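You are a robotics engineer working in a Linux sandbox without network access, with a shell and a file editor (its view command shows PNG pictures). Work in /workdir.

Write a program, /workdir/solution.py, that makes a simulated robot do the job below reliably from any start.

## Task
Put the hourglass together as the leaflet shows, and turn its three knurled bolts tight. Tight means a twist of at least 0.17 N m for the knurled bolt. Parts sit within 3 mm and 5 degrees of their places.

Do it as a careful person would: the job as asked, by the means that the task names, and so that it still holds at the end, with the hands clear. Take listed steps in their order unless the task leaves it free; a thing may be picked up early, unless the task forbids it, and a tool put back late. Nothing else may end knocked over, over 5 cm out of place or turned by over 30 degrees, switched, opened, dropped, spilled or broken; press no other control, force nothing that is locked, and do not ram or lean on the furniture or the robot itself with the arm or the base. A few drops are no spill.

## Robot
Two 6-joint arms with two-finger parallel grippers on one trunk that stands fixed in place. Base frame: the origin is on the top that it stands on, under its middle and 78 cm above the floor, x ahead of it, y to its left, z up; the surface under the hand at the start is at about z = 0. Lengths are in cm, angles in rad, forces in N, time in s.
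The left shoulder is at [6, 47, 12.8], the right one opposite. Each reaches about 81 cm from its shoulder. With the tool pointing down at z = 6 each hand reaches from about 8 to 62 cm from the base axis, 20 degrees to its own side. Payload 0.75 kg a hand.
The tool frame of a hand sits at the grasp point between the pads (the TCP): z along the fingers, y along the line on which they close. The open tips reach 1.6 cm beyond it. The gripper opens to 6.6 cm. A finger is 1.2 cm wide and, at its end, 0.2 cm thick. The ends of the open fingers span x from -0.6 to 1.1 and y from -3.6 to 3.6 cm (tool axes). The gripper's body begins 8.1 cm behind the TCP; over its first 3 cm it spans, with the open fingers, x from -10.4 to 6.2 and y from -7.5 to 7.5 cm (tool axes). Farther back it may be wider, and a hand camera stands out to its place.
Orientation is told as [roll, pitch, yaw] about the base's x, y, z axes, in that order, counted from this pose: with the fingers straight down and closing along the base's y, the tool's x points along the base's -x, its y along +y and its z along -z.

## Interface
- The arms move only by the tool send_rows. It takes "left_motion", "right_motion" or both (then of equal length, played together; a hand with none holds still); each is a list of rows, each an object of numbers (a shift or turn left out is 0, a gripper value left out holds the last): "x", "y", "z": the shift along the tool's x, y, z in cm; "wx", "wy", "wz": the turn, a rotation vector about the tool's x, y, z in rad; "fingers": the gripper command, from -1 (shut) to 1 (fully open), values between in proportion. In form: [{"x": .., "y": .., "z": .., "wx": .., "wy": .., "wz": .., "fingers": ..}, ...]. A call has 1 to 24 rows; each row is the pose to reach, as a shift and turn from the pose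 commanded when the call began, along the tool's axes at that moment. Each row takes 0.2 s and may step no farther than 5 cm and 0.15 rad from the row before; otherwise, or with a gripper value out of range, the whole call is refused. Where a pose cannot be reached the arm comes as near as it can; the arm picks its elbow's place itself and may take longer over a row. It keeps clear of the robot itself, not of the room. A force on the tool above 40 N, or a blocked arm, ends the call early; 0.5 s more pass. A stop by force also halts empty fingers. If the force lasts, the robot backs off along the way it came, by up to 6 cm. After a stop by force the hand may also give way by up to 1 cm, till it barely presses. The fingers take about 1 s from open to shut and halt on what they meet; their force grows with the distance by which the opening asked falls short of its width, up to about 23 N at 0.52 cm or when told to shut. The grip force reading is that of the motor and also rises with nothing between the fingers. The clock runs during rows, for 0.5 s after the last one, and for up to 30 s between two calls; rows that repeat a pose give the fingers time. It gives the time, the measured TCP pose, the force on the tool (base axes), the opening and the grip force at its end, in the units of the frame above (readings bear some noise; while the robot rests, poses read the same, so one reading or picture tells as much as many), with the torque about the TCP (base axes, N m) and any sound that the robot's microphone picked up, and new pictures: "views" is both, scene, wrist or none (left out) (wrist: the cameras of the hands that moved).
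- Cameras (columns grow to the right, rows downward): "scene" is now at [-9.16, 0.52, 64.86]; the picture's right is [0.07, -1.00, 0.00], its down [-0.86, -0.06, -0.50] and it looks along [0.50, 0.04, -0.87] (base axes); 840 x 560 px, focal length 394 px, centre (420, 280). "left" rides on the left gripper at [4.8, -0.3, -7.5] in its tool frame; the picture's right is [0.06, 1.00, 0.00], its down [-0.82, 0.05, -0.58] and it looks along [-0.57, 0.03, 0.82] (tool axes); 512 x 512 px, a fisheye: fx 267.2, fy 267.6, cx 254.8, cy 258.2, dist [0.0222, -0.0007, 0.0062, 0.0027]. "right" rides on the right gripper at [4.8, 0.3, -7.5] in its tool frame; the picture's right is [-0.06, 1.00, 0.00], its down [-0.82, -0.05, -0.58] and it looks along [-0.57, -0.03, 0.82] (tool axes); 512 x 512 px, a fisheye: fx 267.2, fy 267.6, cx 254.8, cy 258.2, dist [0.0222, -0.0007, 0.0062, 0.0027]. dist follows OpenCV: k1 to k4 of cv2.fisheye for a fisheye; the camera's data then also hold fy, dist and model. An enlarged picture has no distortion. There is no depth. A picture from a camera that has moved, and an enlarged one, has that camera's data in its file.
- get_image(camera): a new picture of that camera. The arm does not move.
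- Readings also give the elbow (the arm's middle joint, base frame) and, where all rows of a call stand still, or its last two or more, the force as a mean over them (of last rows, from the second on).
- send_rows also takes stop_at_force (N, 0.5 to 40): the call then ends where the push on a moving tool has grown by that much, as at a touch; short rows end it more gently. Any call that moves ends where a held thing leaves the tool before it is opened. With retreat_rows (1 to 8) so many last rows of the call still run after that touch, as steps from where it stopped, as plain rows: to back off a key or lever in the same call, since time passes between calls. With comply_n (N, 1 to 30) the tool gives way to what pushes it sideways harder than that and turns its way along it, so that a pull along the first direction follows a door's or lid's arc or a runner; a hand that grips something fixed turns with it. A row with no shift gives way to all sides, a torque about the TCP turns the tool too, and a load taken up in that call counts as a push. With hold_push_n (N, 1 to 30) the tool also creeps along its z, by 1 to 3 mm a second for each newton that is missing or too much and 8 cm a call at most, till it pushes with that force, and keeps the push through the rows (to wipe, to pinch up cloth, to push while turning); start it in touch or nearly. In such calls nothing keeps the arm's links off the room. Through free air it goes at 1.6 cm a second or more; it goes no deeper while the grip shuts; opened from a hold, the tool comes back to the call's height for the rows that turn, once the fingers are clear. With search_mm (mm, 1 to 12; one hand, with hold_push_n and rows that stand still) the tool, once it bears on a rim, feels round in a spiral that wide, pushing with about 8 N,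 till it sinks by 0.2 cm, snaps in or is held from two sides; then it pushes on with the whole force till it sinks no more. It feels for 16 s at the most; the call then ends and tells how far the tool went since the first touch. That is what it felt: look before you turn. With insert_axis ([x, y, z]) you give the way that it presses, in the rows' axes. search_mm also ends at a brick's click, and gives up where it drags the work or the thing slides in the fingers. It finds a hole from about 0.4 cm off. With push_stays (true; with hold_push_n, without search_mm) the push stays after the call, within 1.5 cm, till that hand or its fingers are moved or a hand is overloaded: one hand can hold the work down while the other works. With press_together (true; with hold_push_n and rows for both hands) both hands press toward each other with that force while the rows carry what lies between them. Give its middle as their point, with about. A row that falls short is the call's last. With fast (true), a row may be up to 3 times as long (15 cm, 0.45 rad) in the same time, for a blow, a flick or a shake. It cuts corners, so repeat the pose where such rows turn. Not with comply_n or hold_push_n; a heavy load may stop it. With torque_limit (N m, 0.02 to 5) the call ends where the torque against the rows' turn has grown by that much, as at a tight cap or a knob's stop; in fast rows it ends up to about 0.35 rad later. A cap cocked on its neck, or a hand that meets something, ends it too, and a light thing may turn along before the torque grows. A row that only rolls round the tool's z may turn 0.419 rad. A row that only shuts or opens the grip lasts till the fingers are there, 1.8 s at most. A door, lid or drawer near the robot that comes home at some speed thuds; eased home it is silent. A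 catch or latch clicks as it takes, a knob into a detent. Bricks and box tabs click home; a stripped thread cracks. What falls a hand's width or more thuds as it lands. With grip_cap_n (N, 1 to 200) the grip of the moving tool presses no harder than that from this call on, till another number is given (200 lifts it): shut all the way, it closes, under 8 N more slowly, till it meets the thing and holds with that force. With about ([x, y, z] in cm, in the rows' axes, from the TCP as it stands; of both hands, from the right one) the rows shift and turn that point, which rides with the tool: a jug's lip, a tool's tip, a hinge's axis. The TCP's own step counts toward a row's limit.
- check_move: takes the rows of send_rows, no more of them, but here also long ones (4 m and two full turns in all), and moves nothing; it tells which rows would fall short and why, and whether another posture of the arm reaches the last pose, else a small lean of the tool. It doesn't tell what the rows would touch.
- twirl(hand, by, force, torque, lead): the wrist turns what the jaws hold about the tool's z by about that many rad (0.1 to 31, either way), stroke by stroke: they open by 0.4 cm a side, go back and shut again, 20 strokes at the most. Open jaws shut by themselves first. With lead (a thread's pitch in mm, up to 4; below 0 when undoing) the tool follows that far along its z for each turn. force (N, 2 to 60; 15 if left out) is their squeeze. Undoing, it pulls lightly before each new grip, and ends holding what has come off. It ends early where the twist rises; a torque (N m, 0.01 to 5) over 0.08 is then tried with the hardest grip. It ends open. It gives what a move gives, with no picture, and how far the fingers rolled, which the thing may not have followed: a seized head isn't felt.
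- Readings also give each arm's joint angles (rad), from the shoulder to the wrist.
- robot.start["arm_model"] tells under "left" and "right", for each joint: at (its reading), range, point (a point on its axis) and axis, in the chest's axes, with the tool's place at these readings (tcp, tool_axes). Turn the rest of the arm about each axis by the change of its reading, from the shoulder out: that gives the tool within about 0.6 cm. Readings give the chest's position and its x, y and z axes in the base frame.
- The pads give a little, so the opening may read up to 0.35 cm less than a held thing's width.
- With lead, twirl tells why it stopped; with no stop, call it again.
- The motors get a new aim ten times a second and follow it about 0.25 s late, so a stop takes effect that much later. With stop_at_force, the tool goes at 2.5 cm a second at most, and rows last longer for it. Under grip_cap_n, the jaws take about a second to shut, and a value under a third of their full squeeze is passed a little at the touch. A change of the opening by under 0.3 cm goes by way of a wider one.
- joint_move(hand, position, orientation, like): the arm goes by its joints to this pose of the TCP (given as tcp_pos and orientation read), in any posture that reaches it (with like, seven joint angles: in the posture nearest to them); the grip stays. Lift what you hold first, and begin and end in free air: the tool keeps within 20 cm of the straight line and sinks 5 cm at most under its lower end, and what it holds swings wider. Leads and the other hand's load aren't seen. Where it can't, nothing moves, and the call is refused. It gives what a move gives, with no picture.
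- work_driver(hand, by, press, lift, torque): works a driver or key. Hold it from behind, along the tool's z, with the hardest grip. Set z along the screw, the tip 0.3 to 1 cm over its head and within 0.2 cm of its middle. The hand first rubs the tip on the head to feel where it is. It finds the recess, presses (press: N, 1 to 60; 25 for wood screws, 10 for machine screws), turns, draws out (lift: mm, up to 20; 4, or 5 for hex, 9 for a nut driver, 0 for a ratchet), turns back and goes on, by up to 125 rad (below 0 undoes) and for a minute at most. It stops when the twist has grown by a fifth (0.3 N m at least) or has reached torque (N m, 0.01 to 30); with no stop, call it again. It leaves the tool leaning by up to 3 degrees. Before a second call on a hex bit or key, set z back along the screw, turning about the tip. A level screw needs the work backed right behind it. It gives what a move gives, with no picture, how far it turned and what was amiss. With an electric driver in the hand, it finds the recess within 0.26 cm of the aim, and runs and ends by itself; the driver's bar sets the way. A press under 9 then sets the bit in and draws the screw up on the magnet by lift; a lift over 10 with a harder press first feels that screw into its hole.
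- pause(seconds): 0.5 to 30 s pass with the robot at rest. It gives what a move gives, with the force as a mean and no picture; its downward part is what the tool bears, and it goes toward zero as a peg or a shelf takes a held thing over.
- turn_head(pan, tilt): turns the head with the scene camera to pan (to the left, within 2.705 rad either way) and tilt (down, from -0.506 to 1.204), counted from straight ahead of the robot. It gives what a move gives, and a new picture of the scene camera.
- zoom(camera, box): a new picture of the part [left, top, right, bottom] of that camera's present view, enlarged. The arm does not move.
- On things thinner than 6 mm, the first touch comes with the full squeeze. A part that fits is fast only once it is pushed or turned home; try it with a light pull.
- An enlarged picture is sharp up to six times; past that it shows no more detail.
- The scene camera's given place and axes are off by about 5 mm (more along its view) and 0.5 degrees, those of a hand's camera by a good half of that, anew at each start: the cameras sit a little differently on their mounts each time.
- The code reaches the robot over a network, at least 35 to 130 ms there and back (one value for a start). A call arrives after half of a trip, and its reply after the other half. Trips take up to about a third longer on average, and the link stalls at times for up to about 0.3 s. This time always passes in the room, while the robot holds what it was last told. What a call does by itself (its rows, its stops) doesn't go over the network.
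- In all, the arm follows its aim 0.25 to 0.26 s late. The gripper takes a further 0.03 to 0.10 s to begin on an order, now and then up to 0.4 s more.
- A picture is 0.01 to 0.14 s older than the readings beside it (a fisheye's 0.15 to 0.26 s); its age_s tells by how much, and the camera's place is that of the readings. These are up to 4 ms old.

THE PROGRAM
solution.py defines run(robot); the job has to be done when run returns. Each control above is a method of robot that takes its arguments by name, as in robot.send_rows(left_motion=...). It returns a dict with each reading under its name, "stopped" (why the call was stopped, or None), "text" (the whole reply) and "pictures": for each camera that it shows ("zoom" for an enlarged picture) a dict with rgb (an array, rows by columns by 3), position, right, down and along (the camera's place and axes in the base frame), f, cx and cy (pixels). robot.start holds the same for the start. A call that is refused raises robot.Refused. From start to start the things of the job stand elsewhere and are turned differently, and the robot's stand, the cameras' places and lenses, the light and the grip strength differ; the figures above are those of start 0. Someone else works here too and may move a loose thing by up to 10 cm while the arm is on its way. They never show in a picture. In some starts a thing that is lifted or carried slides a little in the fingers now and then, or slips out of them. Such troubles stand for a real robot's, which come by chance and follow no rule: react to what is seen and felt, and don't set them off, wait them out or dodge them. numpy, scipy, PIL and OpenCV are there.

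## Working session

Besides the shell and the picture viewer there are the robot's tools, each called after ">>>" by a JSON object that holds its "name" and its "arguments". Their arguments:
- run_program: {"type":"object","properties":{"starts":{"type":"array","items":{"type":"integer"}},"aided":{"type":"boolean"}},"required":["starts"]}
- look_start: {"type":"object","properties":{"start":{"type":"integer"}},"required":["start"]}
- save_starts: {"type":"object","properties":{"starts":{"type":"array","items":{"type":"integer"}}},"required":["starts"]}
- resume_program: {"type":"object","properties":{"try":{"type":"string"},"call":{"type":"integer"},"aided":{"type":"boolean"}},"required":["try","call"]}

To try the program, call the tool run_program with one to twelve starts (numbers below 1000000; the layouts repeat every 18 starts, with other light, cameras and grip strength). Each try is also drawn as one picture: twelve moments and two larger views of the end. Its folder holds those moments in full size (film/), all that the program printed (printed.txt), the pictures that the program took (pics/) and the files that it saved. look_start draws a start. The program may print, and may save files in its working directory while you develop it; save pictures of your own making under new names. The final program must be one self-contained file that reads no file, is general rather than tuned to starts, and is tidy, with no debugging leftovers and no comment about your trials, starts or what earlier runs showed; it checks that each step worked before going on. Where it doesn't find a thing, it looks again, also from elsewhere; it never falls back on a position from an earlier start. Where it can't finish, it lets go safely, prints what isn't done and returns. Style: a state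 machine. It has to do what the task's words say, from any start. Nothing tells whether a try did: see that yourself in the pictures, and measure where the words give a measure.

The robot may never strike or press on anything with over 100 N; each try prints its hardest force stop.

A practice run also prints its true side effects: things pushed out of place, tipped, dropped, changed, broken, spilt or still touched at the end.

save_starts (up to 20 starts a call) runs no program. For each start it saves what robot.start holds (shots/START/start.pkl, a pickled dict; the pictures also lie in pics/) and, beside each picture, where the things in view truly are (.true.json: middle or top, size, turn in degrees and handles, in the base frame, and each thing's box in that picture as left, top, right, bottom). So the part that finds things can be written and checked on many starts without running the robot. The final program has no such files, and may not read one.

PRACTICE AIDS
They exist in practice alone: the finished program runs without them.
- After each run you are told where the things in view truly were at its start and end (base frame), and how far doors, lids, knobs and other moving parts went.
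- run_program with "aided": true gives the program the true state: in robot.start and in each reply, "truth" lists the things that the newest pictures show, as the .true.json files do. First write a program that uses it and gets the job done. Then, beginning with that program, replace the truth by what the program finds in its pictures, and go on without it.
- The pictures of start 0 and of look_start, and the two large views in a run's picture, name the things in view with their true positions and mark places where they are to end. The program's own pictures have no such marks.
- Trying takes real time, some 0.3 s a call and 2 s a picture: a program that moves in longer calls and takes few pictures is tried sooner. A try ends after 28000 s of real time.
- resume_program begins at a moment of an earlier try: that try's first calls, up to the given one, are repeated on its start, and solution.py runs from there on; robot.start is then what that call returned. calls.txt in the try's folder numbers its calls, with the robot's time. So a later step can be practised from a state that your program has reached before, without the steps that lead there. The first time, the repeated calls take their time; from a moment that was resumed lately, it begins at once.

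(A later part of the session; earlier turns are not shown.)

View /workdir/runs/024_start22/film.png

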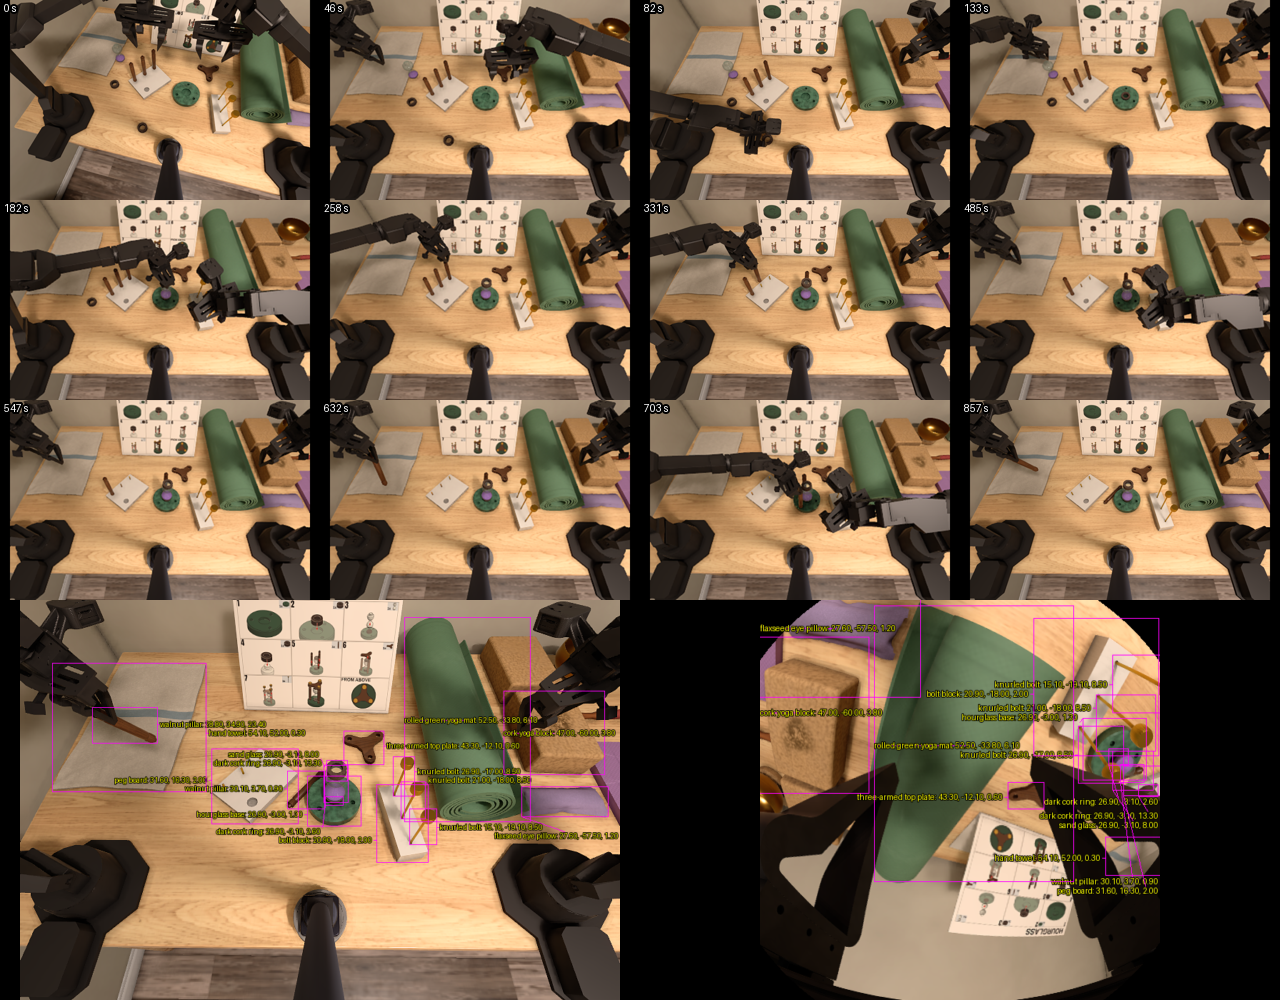

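```bash
cd /workdir; sed -n '386,580p' runs/024_start22/log.txt | grep -v "see . base.*True\|NEWPOS\|STATE \(centre\|enter\)" | sed -e 's/daim.*dq/dq/; s/  */ /g; s/\[ /[/g' | cut -c1-135
```

```text
[193 302s] STATE choose step 3 cpu 25 left pillar 2
[194 302s] grasp left pillar 3 tool z [0.25 -0.24 -0.94] q [0.8 -0.05 2.01 -0.06 0.83 0. ]
[194 302s] STATE approach step 4 cpu 25 left pillar 3
[196 310s] move r n=26 tip [28.29 -36.46 25.55] err [-0.09 0.07 -0.01] dq [2. 2. -2. 3. 5. 1.] F [0.4 -0.5 -1.6] gap 6.62 0.1
[197 316s] move l n=20 tip [34.27 19.17 17.06] err [0.25 -0.15 -0.23] dq [2. 12. -5. -9. -5. 6.] F [1.3 -1.3 -0.1] gap 3.36 0.1
[198 316s] see l pillar 3: True n 205 sup 0.66 sur 1.5 dbt 1.8 off [-0.04 -0.13 0.05] [-0.003 0.001 0. ] (wide 0.67)
[199 318s] move l n=2 tip [34.14 19.31 15.48] err [0.11 -0. 0.01] dq [-2. 1. -1. -1. -2. -5.] F [0.8 -0.9 1.4] gap 3.36 0.0
[200 318s] see l pillar 3: True n 201 sup 0.65 sur 0.6 dbt 1.2 off [-0.02 -0.02 0. ] [-0.001 0.001 0. ] (wide 0.65)
[201 320s] move l n=5 tip [33.96 19.12 11.58] err [-0.07 -0.18 0.01] dq [6. 1. -1. -3. -2. 4.] F [0.6 -0.9 1.2] gap 3.36 0.0
[202 322s] inch l want [0.08 0.21 -0.02] got [0.01 0.2 -0.15] dq [-3. 2. 1. -3. 4. -6.] F 0.9
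[203 322s] see l pillar 3: True n 175 sup 0.75 sur 1.1 dbt 1.9 off [0.02 -0.06 0.05] [-0.003 -0. 0.001] 
[204 324s] inch l want [0.08 -0.04 0.18] got [0.01 0.05 0.03] dq [1. -2. 1. -5. -0. 12.] F -0.7
[205 325s] inch l want [0.07 -0.09 0.16] got [0.04 0.01 0.04] dq [-2. 0. -1. 1. 1. -0.] F 0.3
[206 326s] inch l want [0.03 -0.1 0.12] got [0.06 -0.15 0.08] dq [-1. -1. 0. 5. -7. 0.] F -1.0
[206 326s] STATE grip step 4 cpu 26 left pillar 3
[207 328s] shut l -> 1.66 f 33.2 shift [0.08 0.02 0.02]
[208 330s] move l n=7 tip [34.23 19.16 15.58] err [0.09 -0.13 0.13] dq [-0. 1. -4. 1. -2. -6.] F [1.4 -1.5 -0.4] gap 1.66 33.2
[208 330s] STATE carry step 4 cpu 26 left pillar 3
[209 330s] see l pillar 3: True n 156 sup 0.70 sur 0.7 dbt 4.3 off [-0.05 0. 0.05] [0.01 0.012 0. ] (wide 0.70)
[211 335s] move l n=10 tip [26.04 1.38 14.94] err [-0.04 -0.04 0.59] dq [3. -11. -1. -5. -1. 11.] F [-0.7 1.8 -1.5] gap 1.66 33.4
[212 340s] move r n=19 tip [13.81 -8.51 19.04] err [-0.14 0.01 -0.09] dq [2. 1. 0. 4. -0. 0.] F [-0.5 -0.4 -0.4] gap 6.62 0.0
[213 340s] see l pillar 3: True n 103 sup 0.61 sur 1.1 dbt 1.9 off [-0.03 0.03 0.02] [0.001 -0. -0. ] (wide 0.70)
[214 340s] see r pillar 3: True n 62 sup 0.82 sur 1.1 dbt 1.2 off [0.03 -0.02 -0.03] [-0. 0. -0.] 
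[214 340s] MISS [-0.068 -0.397 3.36 ] lean [-0.005 0.017] True
[214 340s] STATE align step 4 cpu 27 left pillar 3
[215 343s] move l n=3 tip [26.31 1.38 13.69] err [0.2 -0.05 0.25] dq [-5. -1. -5. 4. 1. -5.] F [0.1 -1.1 2.1] gap 1.66 32.8
[216 344s] inch l want [-0.21 0.1 -0.25] got [-0.21 0.22 -0.4 ] dq [0. -1. 13. 3. -7. -1.] F -0.8 off 0.120 h 0.95
[217 344s] see l pillar 3: True n 103 sup 0.84 sur 1.0 dbt 18.8 off [-0.08 0.09 0.23] [-0.002 -0.001 -0. ] JOLT from 0.62
[218 344s] see r pillar 3: True n 76 sup 0.62 sur 1.0 dbt 13.9 off [0.03 -0.01 -0.25] [-0.016 0.002 0. ] JOLT from 0.42
[218 344s] MISS [-0.05 0.052 1.641] lean [0.01 0.018] True
[219 346s] inch l want [0.05 -0.05 -0.4 ] got [0.08 0.04 -0.31] dq [-0. 7. -1. -2. -1. -0.] F 0.9 off 0.093 h 0.63
[220 348s] inch l want [-0.03 -0.09 -0.4 ] got [-0.03 0.01 -0.4 ] dq [0. 9. -2. 1. -1. 2.] F -0.6 off 0.095 h 0.23
[221 349s] inch l want [0.01 -0.09 -0.03] got [0.05 -0.07 -0. ] dq [-0. 0. 0. -0. -4. 0.] F 0.6 off 0.048 h 0.23
[222 349s] see l pillar 3: True n 105 sup 0.79 sur 1.2 dbt 8.6 off [-0. -0.01 0.02] [0.009 -0.009 0. ] 
[223 349s] see r pillar 3: True n 85 sup 0.56 sur 1.2 dbt 1.1 off [0.03 -0.02 -0.03] [0. 0.001 -0.001] (wide 0.75)
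[223 349s] MISS [0.074 0.011 0.917] lean [0.003 0.003] True
[224 351s] inch l want [-0.07 -0.01 -0.25] got [-0.06 0.01 -0.28] dq [-0. 6. -0. 3. -1. -2.] F -0.2 off 0.027 h -0.06
[225 353s] inch l want [-0.02 -0.02 -0.25] got [0. 0.01 -0.11] dq [-0. 3. -1. 0. -0. -0.] F -0.6 off 0.036 h -0.17
[226 354s] inch l want [-0.02 -0.03 -0.25] got [-0.01 -0.13 -0.18] dq [-1. 5. -2. 4. -4. -1.] F 0.4 off 0.104 h -0.35
[227 356s] inch l want [-0.01 0.1 -0.25] got [0.01 0.11 -0.3 ] dq [-1. 4. 3. 1. -2. -1.] F 0.2 off 0.022 h -0.65
[228 356s] see l pillar 3: True n 104 sup 0.91 sur 0.8 dbt 18.0 off [-0.06 0.05 0.19] [0.006 0.007 -0. ] JOLT from 0.70
[229 356s] see r pillar 3: True n 75 sup 0.80 sur 3.1 dbt 12.8 off [0.52 0.53 0.31] [0.108 -0.057 0.003] JOLT from 0.38
[229 356s] MISS [1.176 1.004 0.575] lean [-0.07 -0.099] True
[229 356s] STATE peck step 4 cpu 30 left pillar 3
[230 359s] move l n=8 tip [25.87 1.1 12.53] err [0.12 -0.11 -0.32] dq [-1. 8. -1. -0. -6. 1.] F [0.5 -1.3 -2.4] gap 1.65 32.9
[231 359s] see l pillar 3: True n 100 sup 0.57 sur 2.7 dbt 19.1 off [-0.41 -0.48 0.42] [-0.103 0.011 0.009] JOLT from 0.47
[232 359s] see r pillar 3: True n 70 sup 0.80 sur 2.6 dbt 14.1 off [0.27 0.43 0.22] [0.113 0.009 0.005] JOLT from 0.09
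[232 359s] MISS [0.378 0.316 1.847] lean [0.017 -0.019] True
[233 362s] inch l want [-0.38 -0.32 -0.4 ] got [-0.16 -0.22 -0.04] dq [-1. 2. 1. 11. -6. -1.] F 1.3 off 0.242 h 1.11
[234 363s] inch l want [-0.22 -0.1 -0.4 ] got [-0.23 -0.12 -0.1 ] dq [2. 3. -0. 7. -1. 0.] F 4.2 off 0.022 h 1.01
[235 365s] inch l want [0.01 0.02 -0.4 ] got [0.14 -0.14 -0.03] dq [-1. 1. 1. 1. -8. -4.] F 7.1 off 0.201 h 0.98
[236 366s] inch l want [-0.13 0.16 -0.4 ] got [0.01 -0.01 0. ] dq [0. 0. -1. -1. -0. 3.] F 10.4 off 0.214 h 0.98
[237 368s] inch l want [-0.14 0.17 -0.4 ] got [0. -0.01 -0.01] dq [-1. 2. -3. 3. 3. -2.] F 13.6 off 0.226 h 0.97
[238 369s] inch l want [-0.14 0.18 -0.4 ] got [-0.01 -0.02 0. ] dq [-1. 0. -0. 2. -0. -0.] F 14.4 off 0.238 h 0.98
[239 370s] inch l want [-0.13 0.2 -0.4 ] got [0. -0.02 -0. ] dq [-3. 4. -6. 6. 7. -8.] F 16.9 off 0.261 h 0.97
[240 372s] inch l want [-0.14 0.22 -0.4 ] got [-0.01 -0. -0.01] dq [0. 3. -4. -1. 4. 3.] F 19.6 off 0.259 h 0.96
[241 373s] inch l want [-0.13 0.22 -0.4 ] got [0. 0.04 -0.01] dq [-1. 0. -1. -1. 2. 6.] F 22.8 off 0.226 h 0.96
[242 375s] inch l want [-0.13 0.18 -0.4 ] got [-0.04 -0.03 -0.02] dq [1. 1. -0. 1. -0. -2.] F 22.3 off 0.233 h 0.94
[243 376s] inch l want [-0.09 0.21 -0.4 ] got [-0.03 0.11 -0.07] dq [-1. 3. -4. 2. 8. -5.] F 24.3 off 0.123 h 0.87
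[244 378s] inch l want [-0.06 0.11 -0.4 ] got [-0.02 0.06 -0.3 ] dq [1. 7. -1. -3. 2. 3.] F 23.6 off 0.060 h 0.57
[245 379s] inch l want [-0.04 0.04 -0.37] got [-0.01 -0.03 -0.17] dq [0. 5. -2. 1. -0. 2.] F 25.2 off 0.077 h 0.40
[246 380s] inch l want [-0.03 0.07 -0.2 ] got [-0.01 0.01 -0.14] dq [1. 3. 1. -1. -1. 2.] F 26.3 off 0.060 h 0.26
[247 382s] inch l want [-0.02 0.06 -0.25] got [-0.03 0.02 -0.17] dq [-1. 3. 1. 3. -1. -3.] F 27.2 off 0.044 h 0.10
[248 383s] inch l want [0.01 0.04 -0.25] got [-0.04 0.05 -0.36] dq [0. 8. -2. 0. 1. 1.] F 25.6 off 0.054 h -0.26
[249 385s] inch l want [0.05 -0.01 -0.25] got [-0.08 -0.01 -0.23] dq [1. 4. 1. 2. -3. 1.] F 25.5 off 0.134 h -0.49
[250 385s] see l pillar 3: False n 88 sup 0.85 sur 6.6 dbt 6.9 off [-0.34 -0.39 0.77] [-0.097 0.072 -0.01 ] 
[251 385s] see r pillar 3: True n 82 sup 0.73 sur 1.3 dbt 1.6 off [0.05 -0.02 0. ] [-0.008 0.001 -0.017] 
[251 385s] MISS [-0.153 -0.116 0.187] lean [0.062 -0.031] True
[251 385s] STATE insert step 4 cpu 31 left pillar 3
[252 388s] move l n=8 tip [25.22 0.52 10.69] err [-0.08 -0.47 0.01] dq [6. 8. -11. -1. -5. 5.] F [2.1 -2.9 26.1] gap 1.64 33.2
[253 388s] see l pillar 3: True n 90 sup 0.63 sur 2.3 dbt 17.8 off [-0.25 -0.49 0.25] [-0.06 0.08 -0.005] JOLT from 0.57
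[254 388s] see r pillar 3: True n 81 sup 0.77 sur 1.1 dbt 13.3 off [0.02 0.31 0.07] [0.025 -0.004 -0.002] JOLT from 0.38
[254 388s] MISS [-0.886 -0.717 0.367] lean [0.08 0.017] True
[254 388s] STATE peck step 4 cpu 32 left pillar 3
[255 392s] move l n=7 tip [24.61 0.82 10.64] err [-0.8 -0.25 -1.32] dq [14. 25. 2. 7. -1. 4.] F [-2. -4.2 17.1] gap 1.62 32.7
[256 394s] inch l want [0. 0. 0.3] got [-0.1 0.21 -0.02] dq [2. -2. 2. -3. 6. 3.] F 14.8 off 1.039 h -0.43
[257 395s] inch l want [0. 0. 0.3] got [0.02 0.11 0. ] dq [-1. -2. 3. 1. 0. -2.] F 13.2 off 1.044 h -0.43
[258 396s] inch l want [0. 0. 0.3] got [-0.09 0.16 -0.01] dq [1. -1. -0. -0. 7. -0.] F 12.1 off 1.180 h -0.44
[259 398s] inch l want [0. 0. 0.3] got [-0. 0.06 0.01] dq [2. -1. 0. -6. 2. 5.] F 9.3 off 1.204 h -0.43
[260 399s] inch l want [0. 0. 0.3] got [-0.02 0.15 -0.02] dq [-0. -1. 1. -1. 4. -1.] F 9.4 off 1.294 h -0.45
[261 399s] see l pillar 3: True n 83 sup 0.65 sur 3.1 dbt 21.2 off [0.15 -0.51 0.62] [-0.119 -0.043 0.004] JOLT from 0.18
[262 399s] see r pillar 3: True n 91 sup 0.64 sur 1.2 dbt 13.1 off [-0.1 0.07 -0.15] [-0.022 -0.026 -0.003] JOLT from 0.42
[262 399s] MISS [-1.107 -0.85 0.745] lean [-0.003 0.113] True
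[263 402s] inch l want [1.11 0.85 0.15] got [0.12 0.39 -0.05] dq [1. -2. 2. -15. 10. 15.] F 7.2 off 1.091 h -0.01
[264 403s] inch l want [0.99 0.46 0.21] got [0.78 0.56 -0.03] dq [-0. 0. -1. -39. 10. 9.] F 6.2 off 0.230 h -0.04
[265 404s] inch l want [0.21 -0.1 0.24] got [0.23 0.28 -0.08] dq [-3. -0. 2. -6. 4. 0.] F 2.2 off 0.384 h -0.12
[266 406s] inch l want [-0.02 -0.38 0.32] got [0.03 -0.08 -0.01] dq [0. -1. 3. -1. -7. 1.] F 0.6 off 0.308 h -0.13
[267 407s] inch l want [-0.05 -0.31 0.33] got [0.04 -0.16 0.04] dq [-3. -1. 1. 7. -7. -5.] F -0.2 off 0.172 h -0.09
[268 409s] inch l want [-0.09 -0.15 0.29] got [0.01 -0.01 -0. ] dq [2. -1. 3. -4. -4. 5.] F 0.4 off 0.170 h -0.09
[269 410s] inch l want [-0.1 -0.14 0.29] got [-0.09 -0.03 -0. ] dq [-3. -1. 1. 11. -2. -8.] F -2.2 off 0.111 h -0.09
[270 412s] inch l want [-0.01 -0.11 0.29] got [-0.02 0.08 0.2 ] dq [0. -5. -0. -0. 5. 2.] F -2.1 off 0.192 h 0.11
[271 413s] inch l want [0.01 -0.19 0.09] got [0.03 -0.14 0.08] dq [-0. -0. -1. 1. -4. 1.] F -1.2 off 0.059 h 0.19
[272 413s] see l pillar 3: True n 85 sup 0.87 sur 1.3 dbt 21.0 off [-0.07 0.06 0.19] [-0.014 -0.033 -0.001] JOLT from 0.67
[273 413s] see r pillar 3: True n 88 sup 0.51 sur 2.2 dbt 1.4 off [0.05 -0.04 -0.14] [-0.001 -0. -0.009] (wide 0.64)
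[273 413s] MISS [0.133 -0.083 0.974] lean [-0.064 0.12 ] True
[274 415s] inch l want [-0.13 0.08 -0.07] got [-0.09 -0.04 0.05] dq [-3. -1. -0. 12. -0. -9.] F -0.9 off 0.127 h 0.32
[275 417s] inch l want [-0.04 0.12 -0.12] got [0.15 0.1 0.01] dq [-1. -1. 1. -5. 0. 1.] F 0.0 off 0.194 h 0.33
[276 418s] inch l want [-0.19 0.02 -0.13] got [-0.17 -0.07 -0.03] dq [2. 0. 0. 4. -1. 4.] F 0.7 off 0.088 h 0.30
[277 419s] inch l want [-0.03 0.08 -0.1 ] got [0.03 0.06 -0.04] dq [2. 0. 1. -7. 1. 5.] F 0.2 off 0.056 h 0.27
[278 421s] inch l want [-0.05 0.02 -0.25] got [-0.08 0.06 -0.02] dq [-1. 1. -1. 5. 4. -2.] F 0.1 off 0.045 h 0.25
[279 422s] inch l want [0.02 -0.04 -0.25] got [-0. 0.02 -0.14] dq [-0. 3. 1. 0. -1. 0.] F 0.6 off 0.064 h 0.10
[280 424s] inch l want [0.03 -0.06 -0.25] got [0.03 -0.09 -0.21] dq [0. 5. 0. -0. -5. -0.] F 0.3 off 0.030 h -0.11
[281 425s] inch l want [0. 0.03 -0.25] got [0.02 -0.03 -0.04] dq [0. 0. 2. -1. -4. 3.] F 2.4 off 0.064 h -0.15
[282 426s] inch l want [-0.01 0.06 -0.25] got [-0.05 0.08 -0.37] dq [-1. 8. -1. 3. 2. -2.] F 0.2 off 0.045 h -0.52
[283 426s] see l pillar 3: True n 85 sup 0.82 sur 1.8 dbt 1.8 off [0.01 0.02 0.02] [0.005 -0.006 0.003] 
[284 426s] see r pillar 3: True n 75 sup 0.69 sur 2.5 dbt 12.6 off [0.36 0.59 0.17] [0.085 -0.043 -0. ] JOLT from 0.45
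[284 426s] MISS [0.931 0.94 0.351] lean [-0.124 0.041] True
[284 426s] STATE insert step 4 cpu 34 left pillar 3
[285 431s] move l n=14 tip [26.04 0.93 9.94] err [0.87 0.1 0.22] dq [-14. 3. -13. -7. 5. -15.] F [1.4 5.1 1. ] gap 1.62 33.4
[286 433s] inch l want [0. 0. -0.2] got [0.03 -0.06 -0.01] dq [-0. 1. -2. 1. -1. 1.] F 4.2 off 1.014 h -0.48
[287 434s] inch l want [0. 0. -0.2] got [-0.01 0. -0. ] dq [0. -0. 0. -0. -0. 0.] F 6.2 off 1.004 h -0.48
[288 436s] inch l want [0. 0. -0.2] got [0.07 -0.12 -0.03] dq [-1. 1. -0. 1. -5. -1.] F 7.6 off 1.071 h -0.52
[289 436s] see l pillar 3: True n 82 sup 0.62 sur 2.4 dbt 19.8 off [-0.41 -0.4 0.47] [-0.073 0.019 0.013] JOLT from 0.42
[290 436s] see r pillar 3: True n 78 sup 0.61 sur 3.6 dbt 13.5 off [0.43 0.4 0.4 ] [0.148 0.02 0.015] JOLT from 0.17
[290 436s] MISS [0.937 0.491 1.039] lean [0.004 -0.079] True
[290 436s] STATE peck step 4 cpu 35 left pillar 3
[291 440s] move l n=7 tip [25.54 1.04 9.9 ] err [0.4 0.2 -0.62] dq [-6. 11. 3. -7. -6. -6.] F [6. 0.3 3.9] gap 1.67 32.9
[292 440s] see l pillar 3: True n 76 sup 0.68 sur 2.3 dbt 20.9 off [-0.38 -0.39 0.33] [-0.083 -0.002 0.022] JOLT from 0.54
[293 440s] see r pillar 3: True n 77 sup 0.68 sur 2.1 dbt 13.8 off [0.28 0.34 0.1 ] [0.091 0.006 0.011] JOLT from 0.22
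[293 440s] MISS [0.679 0.542 1.359] lean [-0.004 -0.023] True
[294 442s] inch l want [-0.68 -0.54 -0.4 ] got [-0.34 -0.43 -0.03] dq [1. -0. 5. 21. -16. -6.] F 8.4 off 0.359 h 0.63
[295 444s] inch l want [-0.34 -0.11 -0.4 ] got [-0.21 -0.05 -0.02] dq [-1. 1. -1. 10. 2. -4.] F 11.0 off 0.146 h 0.60
[296 445s] inch l want [-0.13 -0.06 -0.4 ] got [0.02 -0.14 0.01] dq [0. 2. -2. 1. -3. -0.] F 12.9 off 0.167 h 0.61
[297 447s] inch l want [-0.15 0.08 -0.4 ] got [-0.02 -0.02 -0.01] dq [-1. 0. -0. 3. -0. -3.] F 15.1 off 0.166 h 0.61
[298 448s] inch l want [-0.13 0.1 -0.4 ] got [-0.02 -0.04 0.01] dq [-3. 0. -0. 9. 0. -11.] F 17.8 off 0.175 h 0.61
[299 449s] inch l want [-0.11 0.14 -0.4 ] got [0.01 -0.01 0. ] dq [-0. 0. -1. 0. 0. -0.] F 21.8 off 0.189 h 0.61
[300 451s] inch l want [-0.12 0.15 -0.4 ] got [-0.01 -0.03 -0.01] dq [-0. 1. -1. 1. -0. 3.] F 22.1 off 0.209 h 0.60
[301 452s] inch l want [-0.11 0.18 -0.4 ] got [0.01 -0.03 -0.03] dq [-0. 1. -1. 1. -0. -3.] F 23.6 off 0.242 h 0.58
[302 454s] inch l want [-0.12 0.21 -0.37] got [0. -0.01 -0.01] dq [-0. 3. -4. 0. 5. 0.] F 26.3 off 0.253 h 0.57
[303 455s] inch l want [-0.12 0.22 -0.37] got [0.04 0.05 -0.21] dq [-0. 6. -3. -2. 3. 2.] F 26.0 off 0.234 h 0.36
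[304 457s] inch l want [-0.16 0.17 -0.16] got [-0.07 -0.01 -0.12] dq [0. 3. -1. 3. 1. -2.] F 25.3 off 0.203 h 0.24
[305 458s] inch l want [-0.09 0.18 -0.04] got [-0.18 0.33 -0.23] dq [1. 3. -0. -2. 14. 1.] F 23.1 off 0.179 h 0.01
[306 459s] inch l want [0.09 -0.15 0.19] got [-0.01 -0.01 -0.01] dq [-1. 0. 0. 2. -1. -0.] F 18.3 off 0.179 h 0.00
[307 461s] inch l want [0.11 -0.14 0.2 ] got [-0. 0.01 -0.01] dq [-0. -0. 1. 0. -0. -0.] F 21.7 off 0.187 h -0.01
[308 462s] inch l want [0.11 -0.15 -0.25] got [0.11 -0.16 -0.06] dq [-0. 2. 1. -1. -9. 2.] F 25.2 off 0.006 h -0.07
[309 464s] inch l want [-0. 0.01 -0.25] got [0.12 -0.18 -0.09] dq [-0. 4. -2. -0. -7. 0.] F 25.7 off 0.223 h -0.16
[310 465s] inch l want [-0.12 0.19 -0.25] got [0. -0. -0.03] dq [-0. 0. 0. 1. -1. -3.] F 25.3 off 0.224 h -0.19
[311 466s] inch l want [-0.12 0.19 -0.25] got [-0.09 0.15 -0.26] dq [-0. 4. 0. 1. 4. -1.] F 25.5 off 0.050 h -0.45
[312 466s] see l pillar 3: True n 76 sup 0.91 sur 1.7 dbt 20.4 off [-0.42 -0.11 0. ] [-0.011 -0.014 0.006] JOLT from 0.48
[313 466s] see r pillar 3: True n 72 sup 0.65 sur 1.6 dbt 13.6 off [0.2 -0.09 -0.22] [0.02 0.024 -0.001] JOLT from 0.39
[313 466s] MISS [0.145 0.185 0.043] lean [0.041 -0.031] True
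[313 466s] STATE insert step 4 cpu 38 left pillar 3
[314 470s] move l n=6 tip [25.14 0.55 8.57] err [0.3 -0.04 -0.17] dq [-5. 10. -11. -1. 8. 7.] F [7.9 5.4 23.6] gap 1.71 33.1
[315 470s] see l pillar 3: True n 73 sup 0.60 sur 1.3 dbt 7.3 off [-0.13 -0.11 0.15] [-0.003 0.002 0.005] (wide 0.66)
[316 470s] see r pillar 3: True n 70 sup 0.46 sur 1.1 dbt 1.1 off [-0.02 0.02 0.03] [0.002 0.001 -0.005] (wide 0.59)
[316 470s] MISS [-0.041 -0.129 0.035] lean [0.007 -0.008] True
[316 470s] STATE release step 4 cpu 39 left pillar 3
[317 473s] open l -> 2.77 f 3.2 shift [-1.46 0.3 -2.28]
[318 478s] CALL send_rows {} -> None | left joints allow a turn about the tool's z of: [3.142, -2.967] heard: thud, thud
[318 478s] move l n=16 tip [21.49 4.6 12.91] err [-1.47 -0.03 -3.85] dq [19. 73. 14. 24. 15. 25.] F [-0.5 1.5 -2.2] gap 3.01 0.0
[318 478s] TROUBLE the left arm did not get where it was sent
[318] PRINT setback at the pillar 2: the left arm did not get where it was sent
```

```bash
cd /workdir; ls; wc -l src/*.py
```

```text
dev
pics
runs
shots
solution.py
src
start0
  110 src/a_head.py
  163 src/b_shapes.py
  229 src/c_fit.py
   75 src/c_kinds.py
  128 src/d_belief.py
  297 src/e_arm.py
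  292 src/f_world.py
  253 src/g_plan.py
  521 src/h_job.py
 2068 total
```

```bash
cd /workdir; cat src/a_head.py src/b_shapes.py
```

```text
"""Assembles the hourglass: cork ring, sand glass, cork ring, three pillars, top plate, three bolts.

Parts are found in the scene camera and located by fitting their outlines to the pictures of the
scene camera and the hand cameras. A state machine runs through the leaflet's steps; each step is
checked before the next one begins. Lengths are in cm, angles in rad.
"""
import copy
import itertools
import math
from collections import namedtuple

import cv2
import numpy as np
from scipy.spatial.transform import Rotation

UP = np.array([0.0, 0.0, 1.0])


# ---------------------------------------------------------------------------- rigid motions

def rot_x(a):
    c, s = math.cos(a), math.sin(a)
    return np.array([[1, 0, 0], [0, c, -s], [0, s, c]])


def rot_y(a):
    c, s = math.cos(a), math.sin(a)
    return np.array([[c, 0, s], [0, 1, 0], [-s, 0, c]])


def rot_z(a):
    c, s = math.cos(a), math.sin(a)
    return np.array([[c, -s, 0], [s, c, 0], [0, 0, 1]])


def rot_vec(w):
    return cv2.Rodrigues(np.array(w, float))[0]


def vec_of(R):
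    return Rotation.from_matrix(R[:3, :3]).as_rotvec()


def pose(p=(0, 0, 0), R=None):
    T = np.eye(4)
    T[:3, 3] = p
    if R is not None:
        T[:3, :3] = R
    return T


def inverse(T):
    return pose(-T[:3, :3].T @ T[:3, 3], T[:3, :3].T)


def apply(T, P):
    return np.asarray(P, float) @ T[:3, :3].T + T[:3, 3]


def shifted(T, d):
    return pose(T[:3, 3] + d, T[:3, :3])


def twist(x):
    """The small motion with shift x[:3] and rotation vector x[3:]."""
    return pose(x[:3], rot_vec(x[3:6]))


def untwist(T):
    return np.r_[T[:3, 3], vec_of(T)]


def norm(v):
    return float(np.linalg.norm(v))


def unit(v):
    return v / np.maximum(np.linalg.norm(v, axis=-1, keepdims=True), 1e-12)


def wrap(a, period=2 * math.pi):
    return (a + period / 2) % period - period / 2


def turn_onto(a, b):
    """The shortest rotation that takes direction a to direction b."""
    axis = np.cross(a, b)
    return rot_vec(unit(axis) * math.atan2(norm(axis), a @ b))


def lean(T):
    return math.acos(np.clip(T[2, 2], -1, 1))


def heading(T):
    return math.atan2(T[1, 0], T[0, 0])

def ramp(value, zero, one):
    return np.clip((value - zero) / (one - zero), 0, 1)


def circle(radius, height, count):
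    return [(radius * math.cos(a), radius * math.sin(a), height)
            for a in np.linspace(0, 2 * math.pi, count, False)]


class Trouble(Exception):
    """Something did not go as expected; the state machine decides what to do about it."""



# ---------------------------------------------------------------------------- shapes of the parts

OUTLINE, CREASE, HOLE, CLEAR = 0, 1, 2, 3


class Lathe:
    """A solid of revolution. Its profile (radius, height) runs from the bottom outward and up."""

    def __init__(self, profile, creases=(), holes=(), skip=(), spacing=0.2):
        self.profile = np.array(profile, float)
        step = unit(np.diff(self.profile, axis=0))
        self.normals = np.c_[step[:, 1], -step[:, 0]]
        self.creases, self.holes, self.skip, self.spacing = creases, holes, skip, spacing
        self.radius = self.profile[:, 0].max()
        self.height = self.profile[:, 1].max()

    def edges(self, eye):
        """Edge points seen from eye, with their tangents, outward directions and kinds."""
        found = []
        closed = np.allclose(self.profile[0], self.profile[-1])
        count = len(self.normals)
        for i in range(0 if closed else 1, count):
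            r, z = self.profile[i]
            a, b = self.normals[i - 1], self.normals[i]
            if i in self.skip or a[0] * b[1] - a[1] * b[0] < 1e-6:
                continue
            phi = np.linspace(0, 2 * math.pi, max(36 if i in self.holes else 20, int(2 * math.pi * r / self.spacing)), False)
            out = np.c_[np.cos(phi), np.sin(phi), 0 * phi]
            reach, rise = out @ eye - r, eye[2] - z
            front_a, front_b = a[0] * reach + a[1] * rise > 0, b[0] * reach + b[1] * rise > 0
            keep = front_a != front_b
            kind = np.where(keep, OUTLINE, CREASE)
            side = out * (a[0] + b[0]) + UP * (a[1] + b[1])
            if i in self.holes:
                kind, side = kind * 0 + HOLE, -out
            if i in self.creases or i in self.holes:
                keep = front_a | front_b
            found.append(np.c_[out * r + UP * z, np.cross(UP, out), side, kind][keep])
        rho, toward = math.hypot(eye[0], eye[1]), math.atan2(eye[1], eye[0])
        for (r0, z0), (r1, z1), n in zip(self.profile, self.profile[1:], self.normals):
            if n[0] < 0.2:
                continue
            c = (r0 - n[1] * (eye[2] - z0) / n[0]) / max(rho, 1e-6)
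            steps = int(math.hypot(r1 - r0, z1 - z0) / self.spacing)
            if abs(c) >= 1 or steps < 1:
                continue
            t = (np.arange(steps)[:, None] + 0.5) / steps
            for phi in (toward + math.acos(c), toward - math.acos(c)):
                out = np.array([math.cos(phi), math.sin(phi), 0])
                a, b = out * r0 + UP * z0, out * r1 + UP * z1
                rest = np.r_[unit(b - a), out * n[0] + UP * n[1], OUTLINE]
                found.append(np.c_[a + t * (b - a), np.tile(rest, (steps, 1))])
        return np.vstack(found)

    def hides(self, P, eye):
        """Which of the points P the solid hides from eye."""
        d = unit(eye - P)
        far = np.linalg.norm(eye - P, axis=1)
        hidden = np.zeros(len(P), bool)
        dd, pd, pp = (d[:, :2] ** 2).sum(1), (P[:, :2] * d[:, :2]).sum(1), (P[:, :2] ** 2).sum(1)
        with np.errstate(divide="ignore", invalid="ignore"):
            for (r0, z0), (r1, z1) in zip(self.profile, self.profile[1:]):
                if abs(z1 - z0) < 1e-6:
                    t = (z0 - P[:, 2]) / d[:, 2]
                    rr = pp + 2 * t * pd + t * t * dd
                    hidden |= (t > 0.05) & (t < far) & ((rr - r0 * r0) * (rr - r1 * r1) < 0)
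                    continue
                k = (r1 - r0) / (z1 - z0)
                r, dr = r0 + k * (P[:, 2] - z0), k * d[:, 2]
                a, b, c = dd - dr * dr, pd - r * dr, pp - r * r
                root = np.sqrt(b * b - a * c)
                for t in ((-b - root) / a, (-b + root) / a):
                    z = P[:, 2] + t * d[:, 2]
                    hidden |= (t > 0.05) & (t < far) & ((z - z0) * (z - z1) < 0)
        return hidden


class Prism:
    """A flat polygon, counter-clockwise, raised to a height."""

    def __init__(self, corners, height, spacing=0.25):
        self.corners, self.height = np.array(corners, float), height
        self.sides = np.roll(self.corners, -1, axis=0) - self.corners
        rows = []
        for a, side in zip(self.corners, self.sides):
            steps = max(1, round(norm(side) / spacing))
            for t in (np.arange(steps) + 0.5) / steps:
                along = unit(side)
                rows.append([*(a + t * side), 0, *along, 0, along[1], -along[0], 0, OUTLINE])
        self.rim = np.array(rows)

    def edges(self, eye):
        facing = ((eye - self.rim[:, :3]) * self.rim[:, 6:9]).sum(1) > 0
        top, bottom = self.rim.copy(), self.rim.copy()
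        top[:, 2], top[:, 8], bottom[:, 8] = self.height, 1, -1
        return np.vstack([top[facing != (eye[2] > self.height)], bottom[facing != (eye[2] < 0)]])

    def hides(self, P, eye):
        d = eye - P
        rel = self.corners[None] - P[:, None, :2]
        with np.errstate(divide="ignore", invalid="ignore"):
            det = d[:, None, 0] * self.sides[:, 1] - d[:, None, 1] * self.sides[:, 0]
            t = (rel[..., 0] * self.sides[:, 1] - rel[..., 1] * self.sides[:, 0]) / det
            s = (rel[..., 0] * d[:, None, 1] - rel[..., 1] * d[:, None, 0]) / det
            z = P[:, None, 2] + t * d[:, None, 2]
            crossing = (s >= 0) & (s < 1)
            hidden = (crossing & (t > 0.003) & (t < 1) & (z > 0) & (z < self.height)).any(1)
            for level in (0, self.height):
                at = (level - P[:, 2]) / d[:, 2]
                inside = (crossing & (t > at[:, None])).sum(1) % 2 == 1
                hidden |= inside & (at > 0.003) & (at < 1)
        return hidden


class Drilled:
    """A solid with three holes in its top, on the circle of the pillars."""

    def __init__(self, solid, hole_radius):
        self.solid, self.height, self.hole_radius = solid, solid.height, hole_radius
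        phi = np.linspace(0, 2 * math.pi, 24, False)
        out = np.c_[np.cos(phi), np.sin(phi), 0 * phi]
        self.rims = np.vstack([np.c_[seat + UP * self.height + out * hole_radius, np.cross(UP, out),
                                     -out, 0 * phi + HOLE] for seat in SEATS])

    def edges(self, eye):
        return np.vstack([self.solid.edges(eye), self.rims[:len(self.rims) * int(eye[2] > self.height)]])

    def hides(self, P, eye):
        top = P + (eye - P) * ((self.height - P[:, 2]) / (eye[2] - P[:, 2]))[:, None]
        off = np.maximum(*(np.linalg.norm(Q[:, None, :2] - SEATS[:, :2], axis=-1) for Q in (P, top)))
        return self.solid.hides(P, eye) & (off.min(1) > self.hole_radius - 0.05)


class Vessel:
    """A clear solid with an opaque filling."""

    def __init__(self, wall, filling):
        self.wall, self.filling, self.height = wall, filling, wall.height

    def edges(self, eye):
        wall = self.wall.edges(eye)
        wall = wall[~self.wall.hides(wall[:, :3] + 0.02 * unit(wall[:, 6:9]), eye)]
        wall[:, 9] = CLEAR
        return np.vstack([self.filling.edges(eye), wall])

    def hides(self, P, eye):
        return self.filling.hides(P, eye)


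def mirrored(half, height):
    return half + [(r, height - z) for r, z in reversed(half) if z < height / 2]


def threefold(points):
    return np.vstack([np.array(points) @ rot_z(k * THIRD).T for k in range(3)])


THIRD = 2 * math.pi / 3
SEAT_RADIUS = 4.61
SEATS = threefold([(SEAT_RADIUS, 0, 0)])
```

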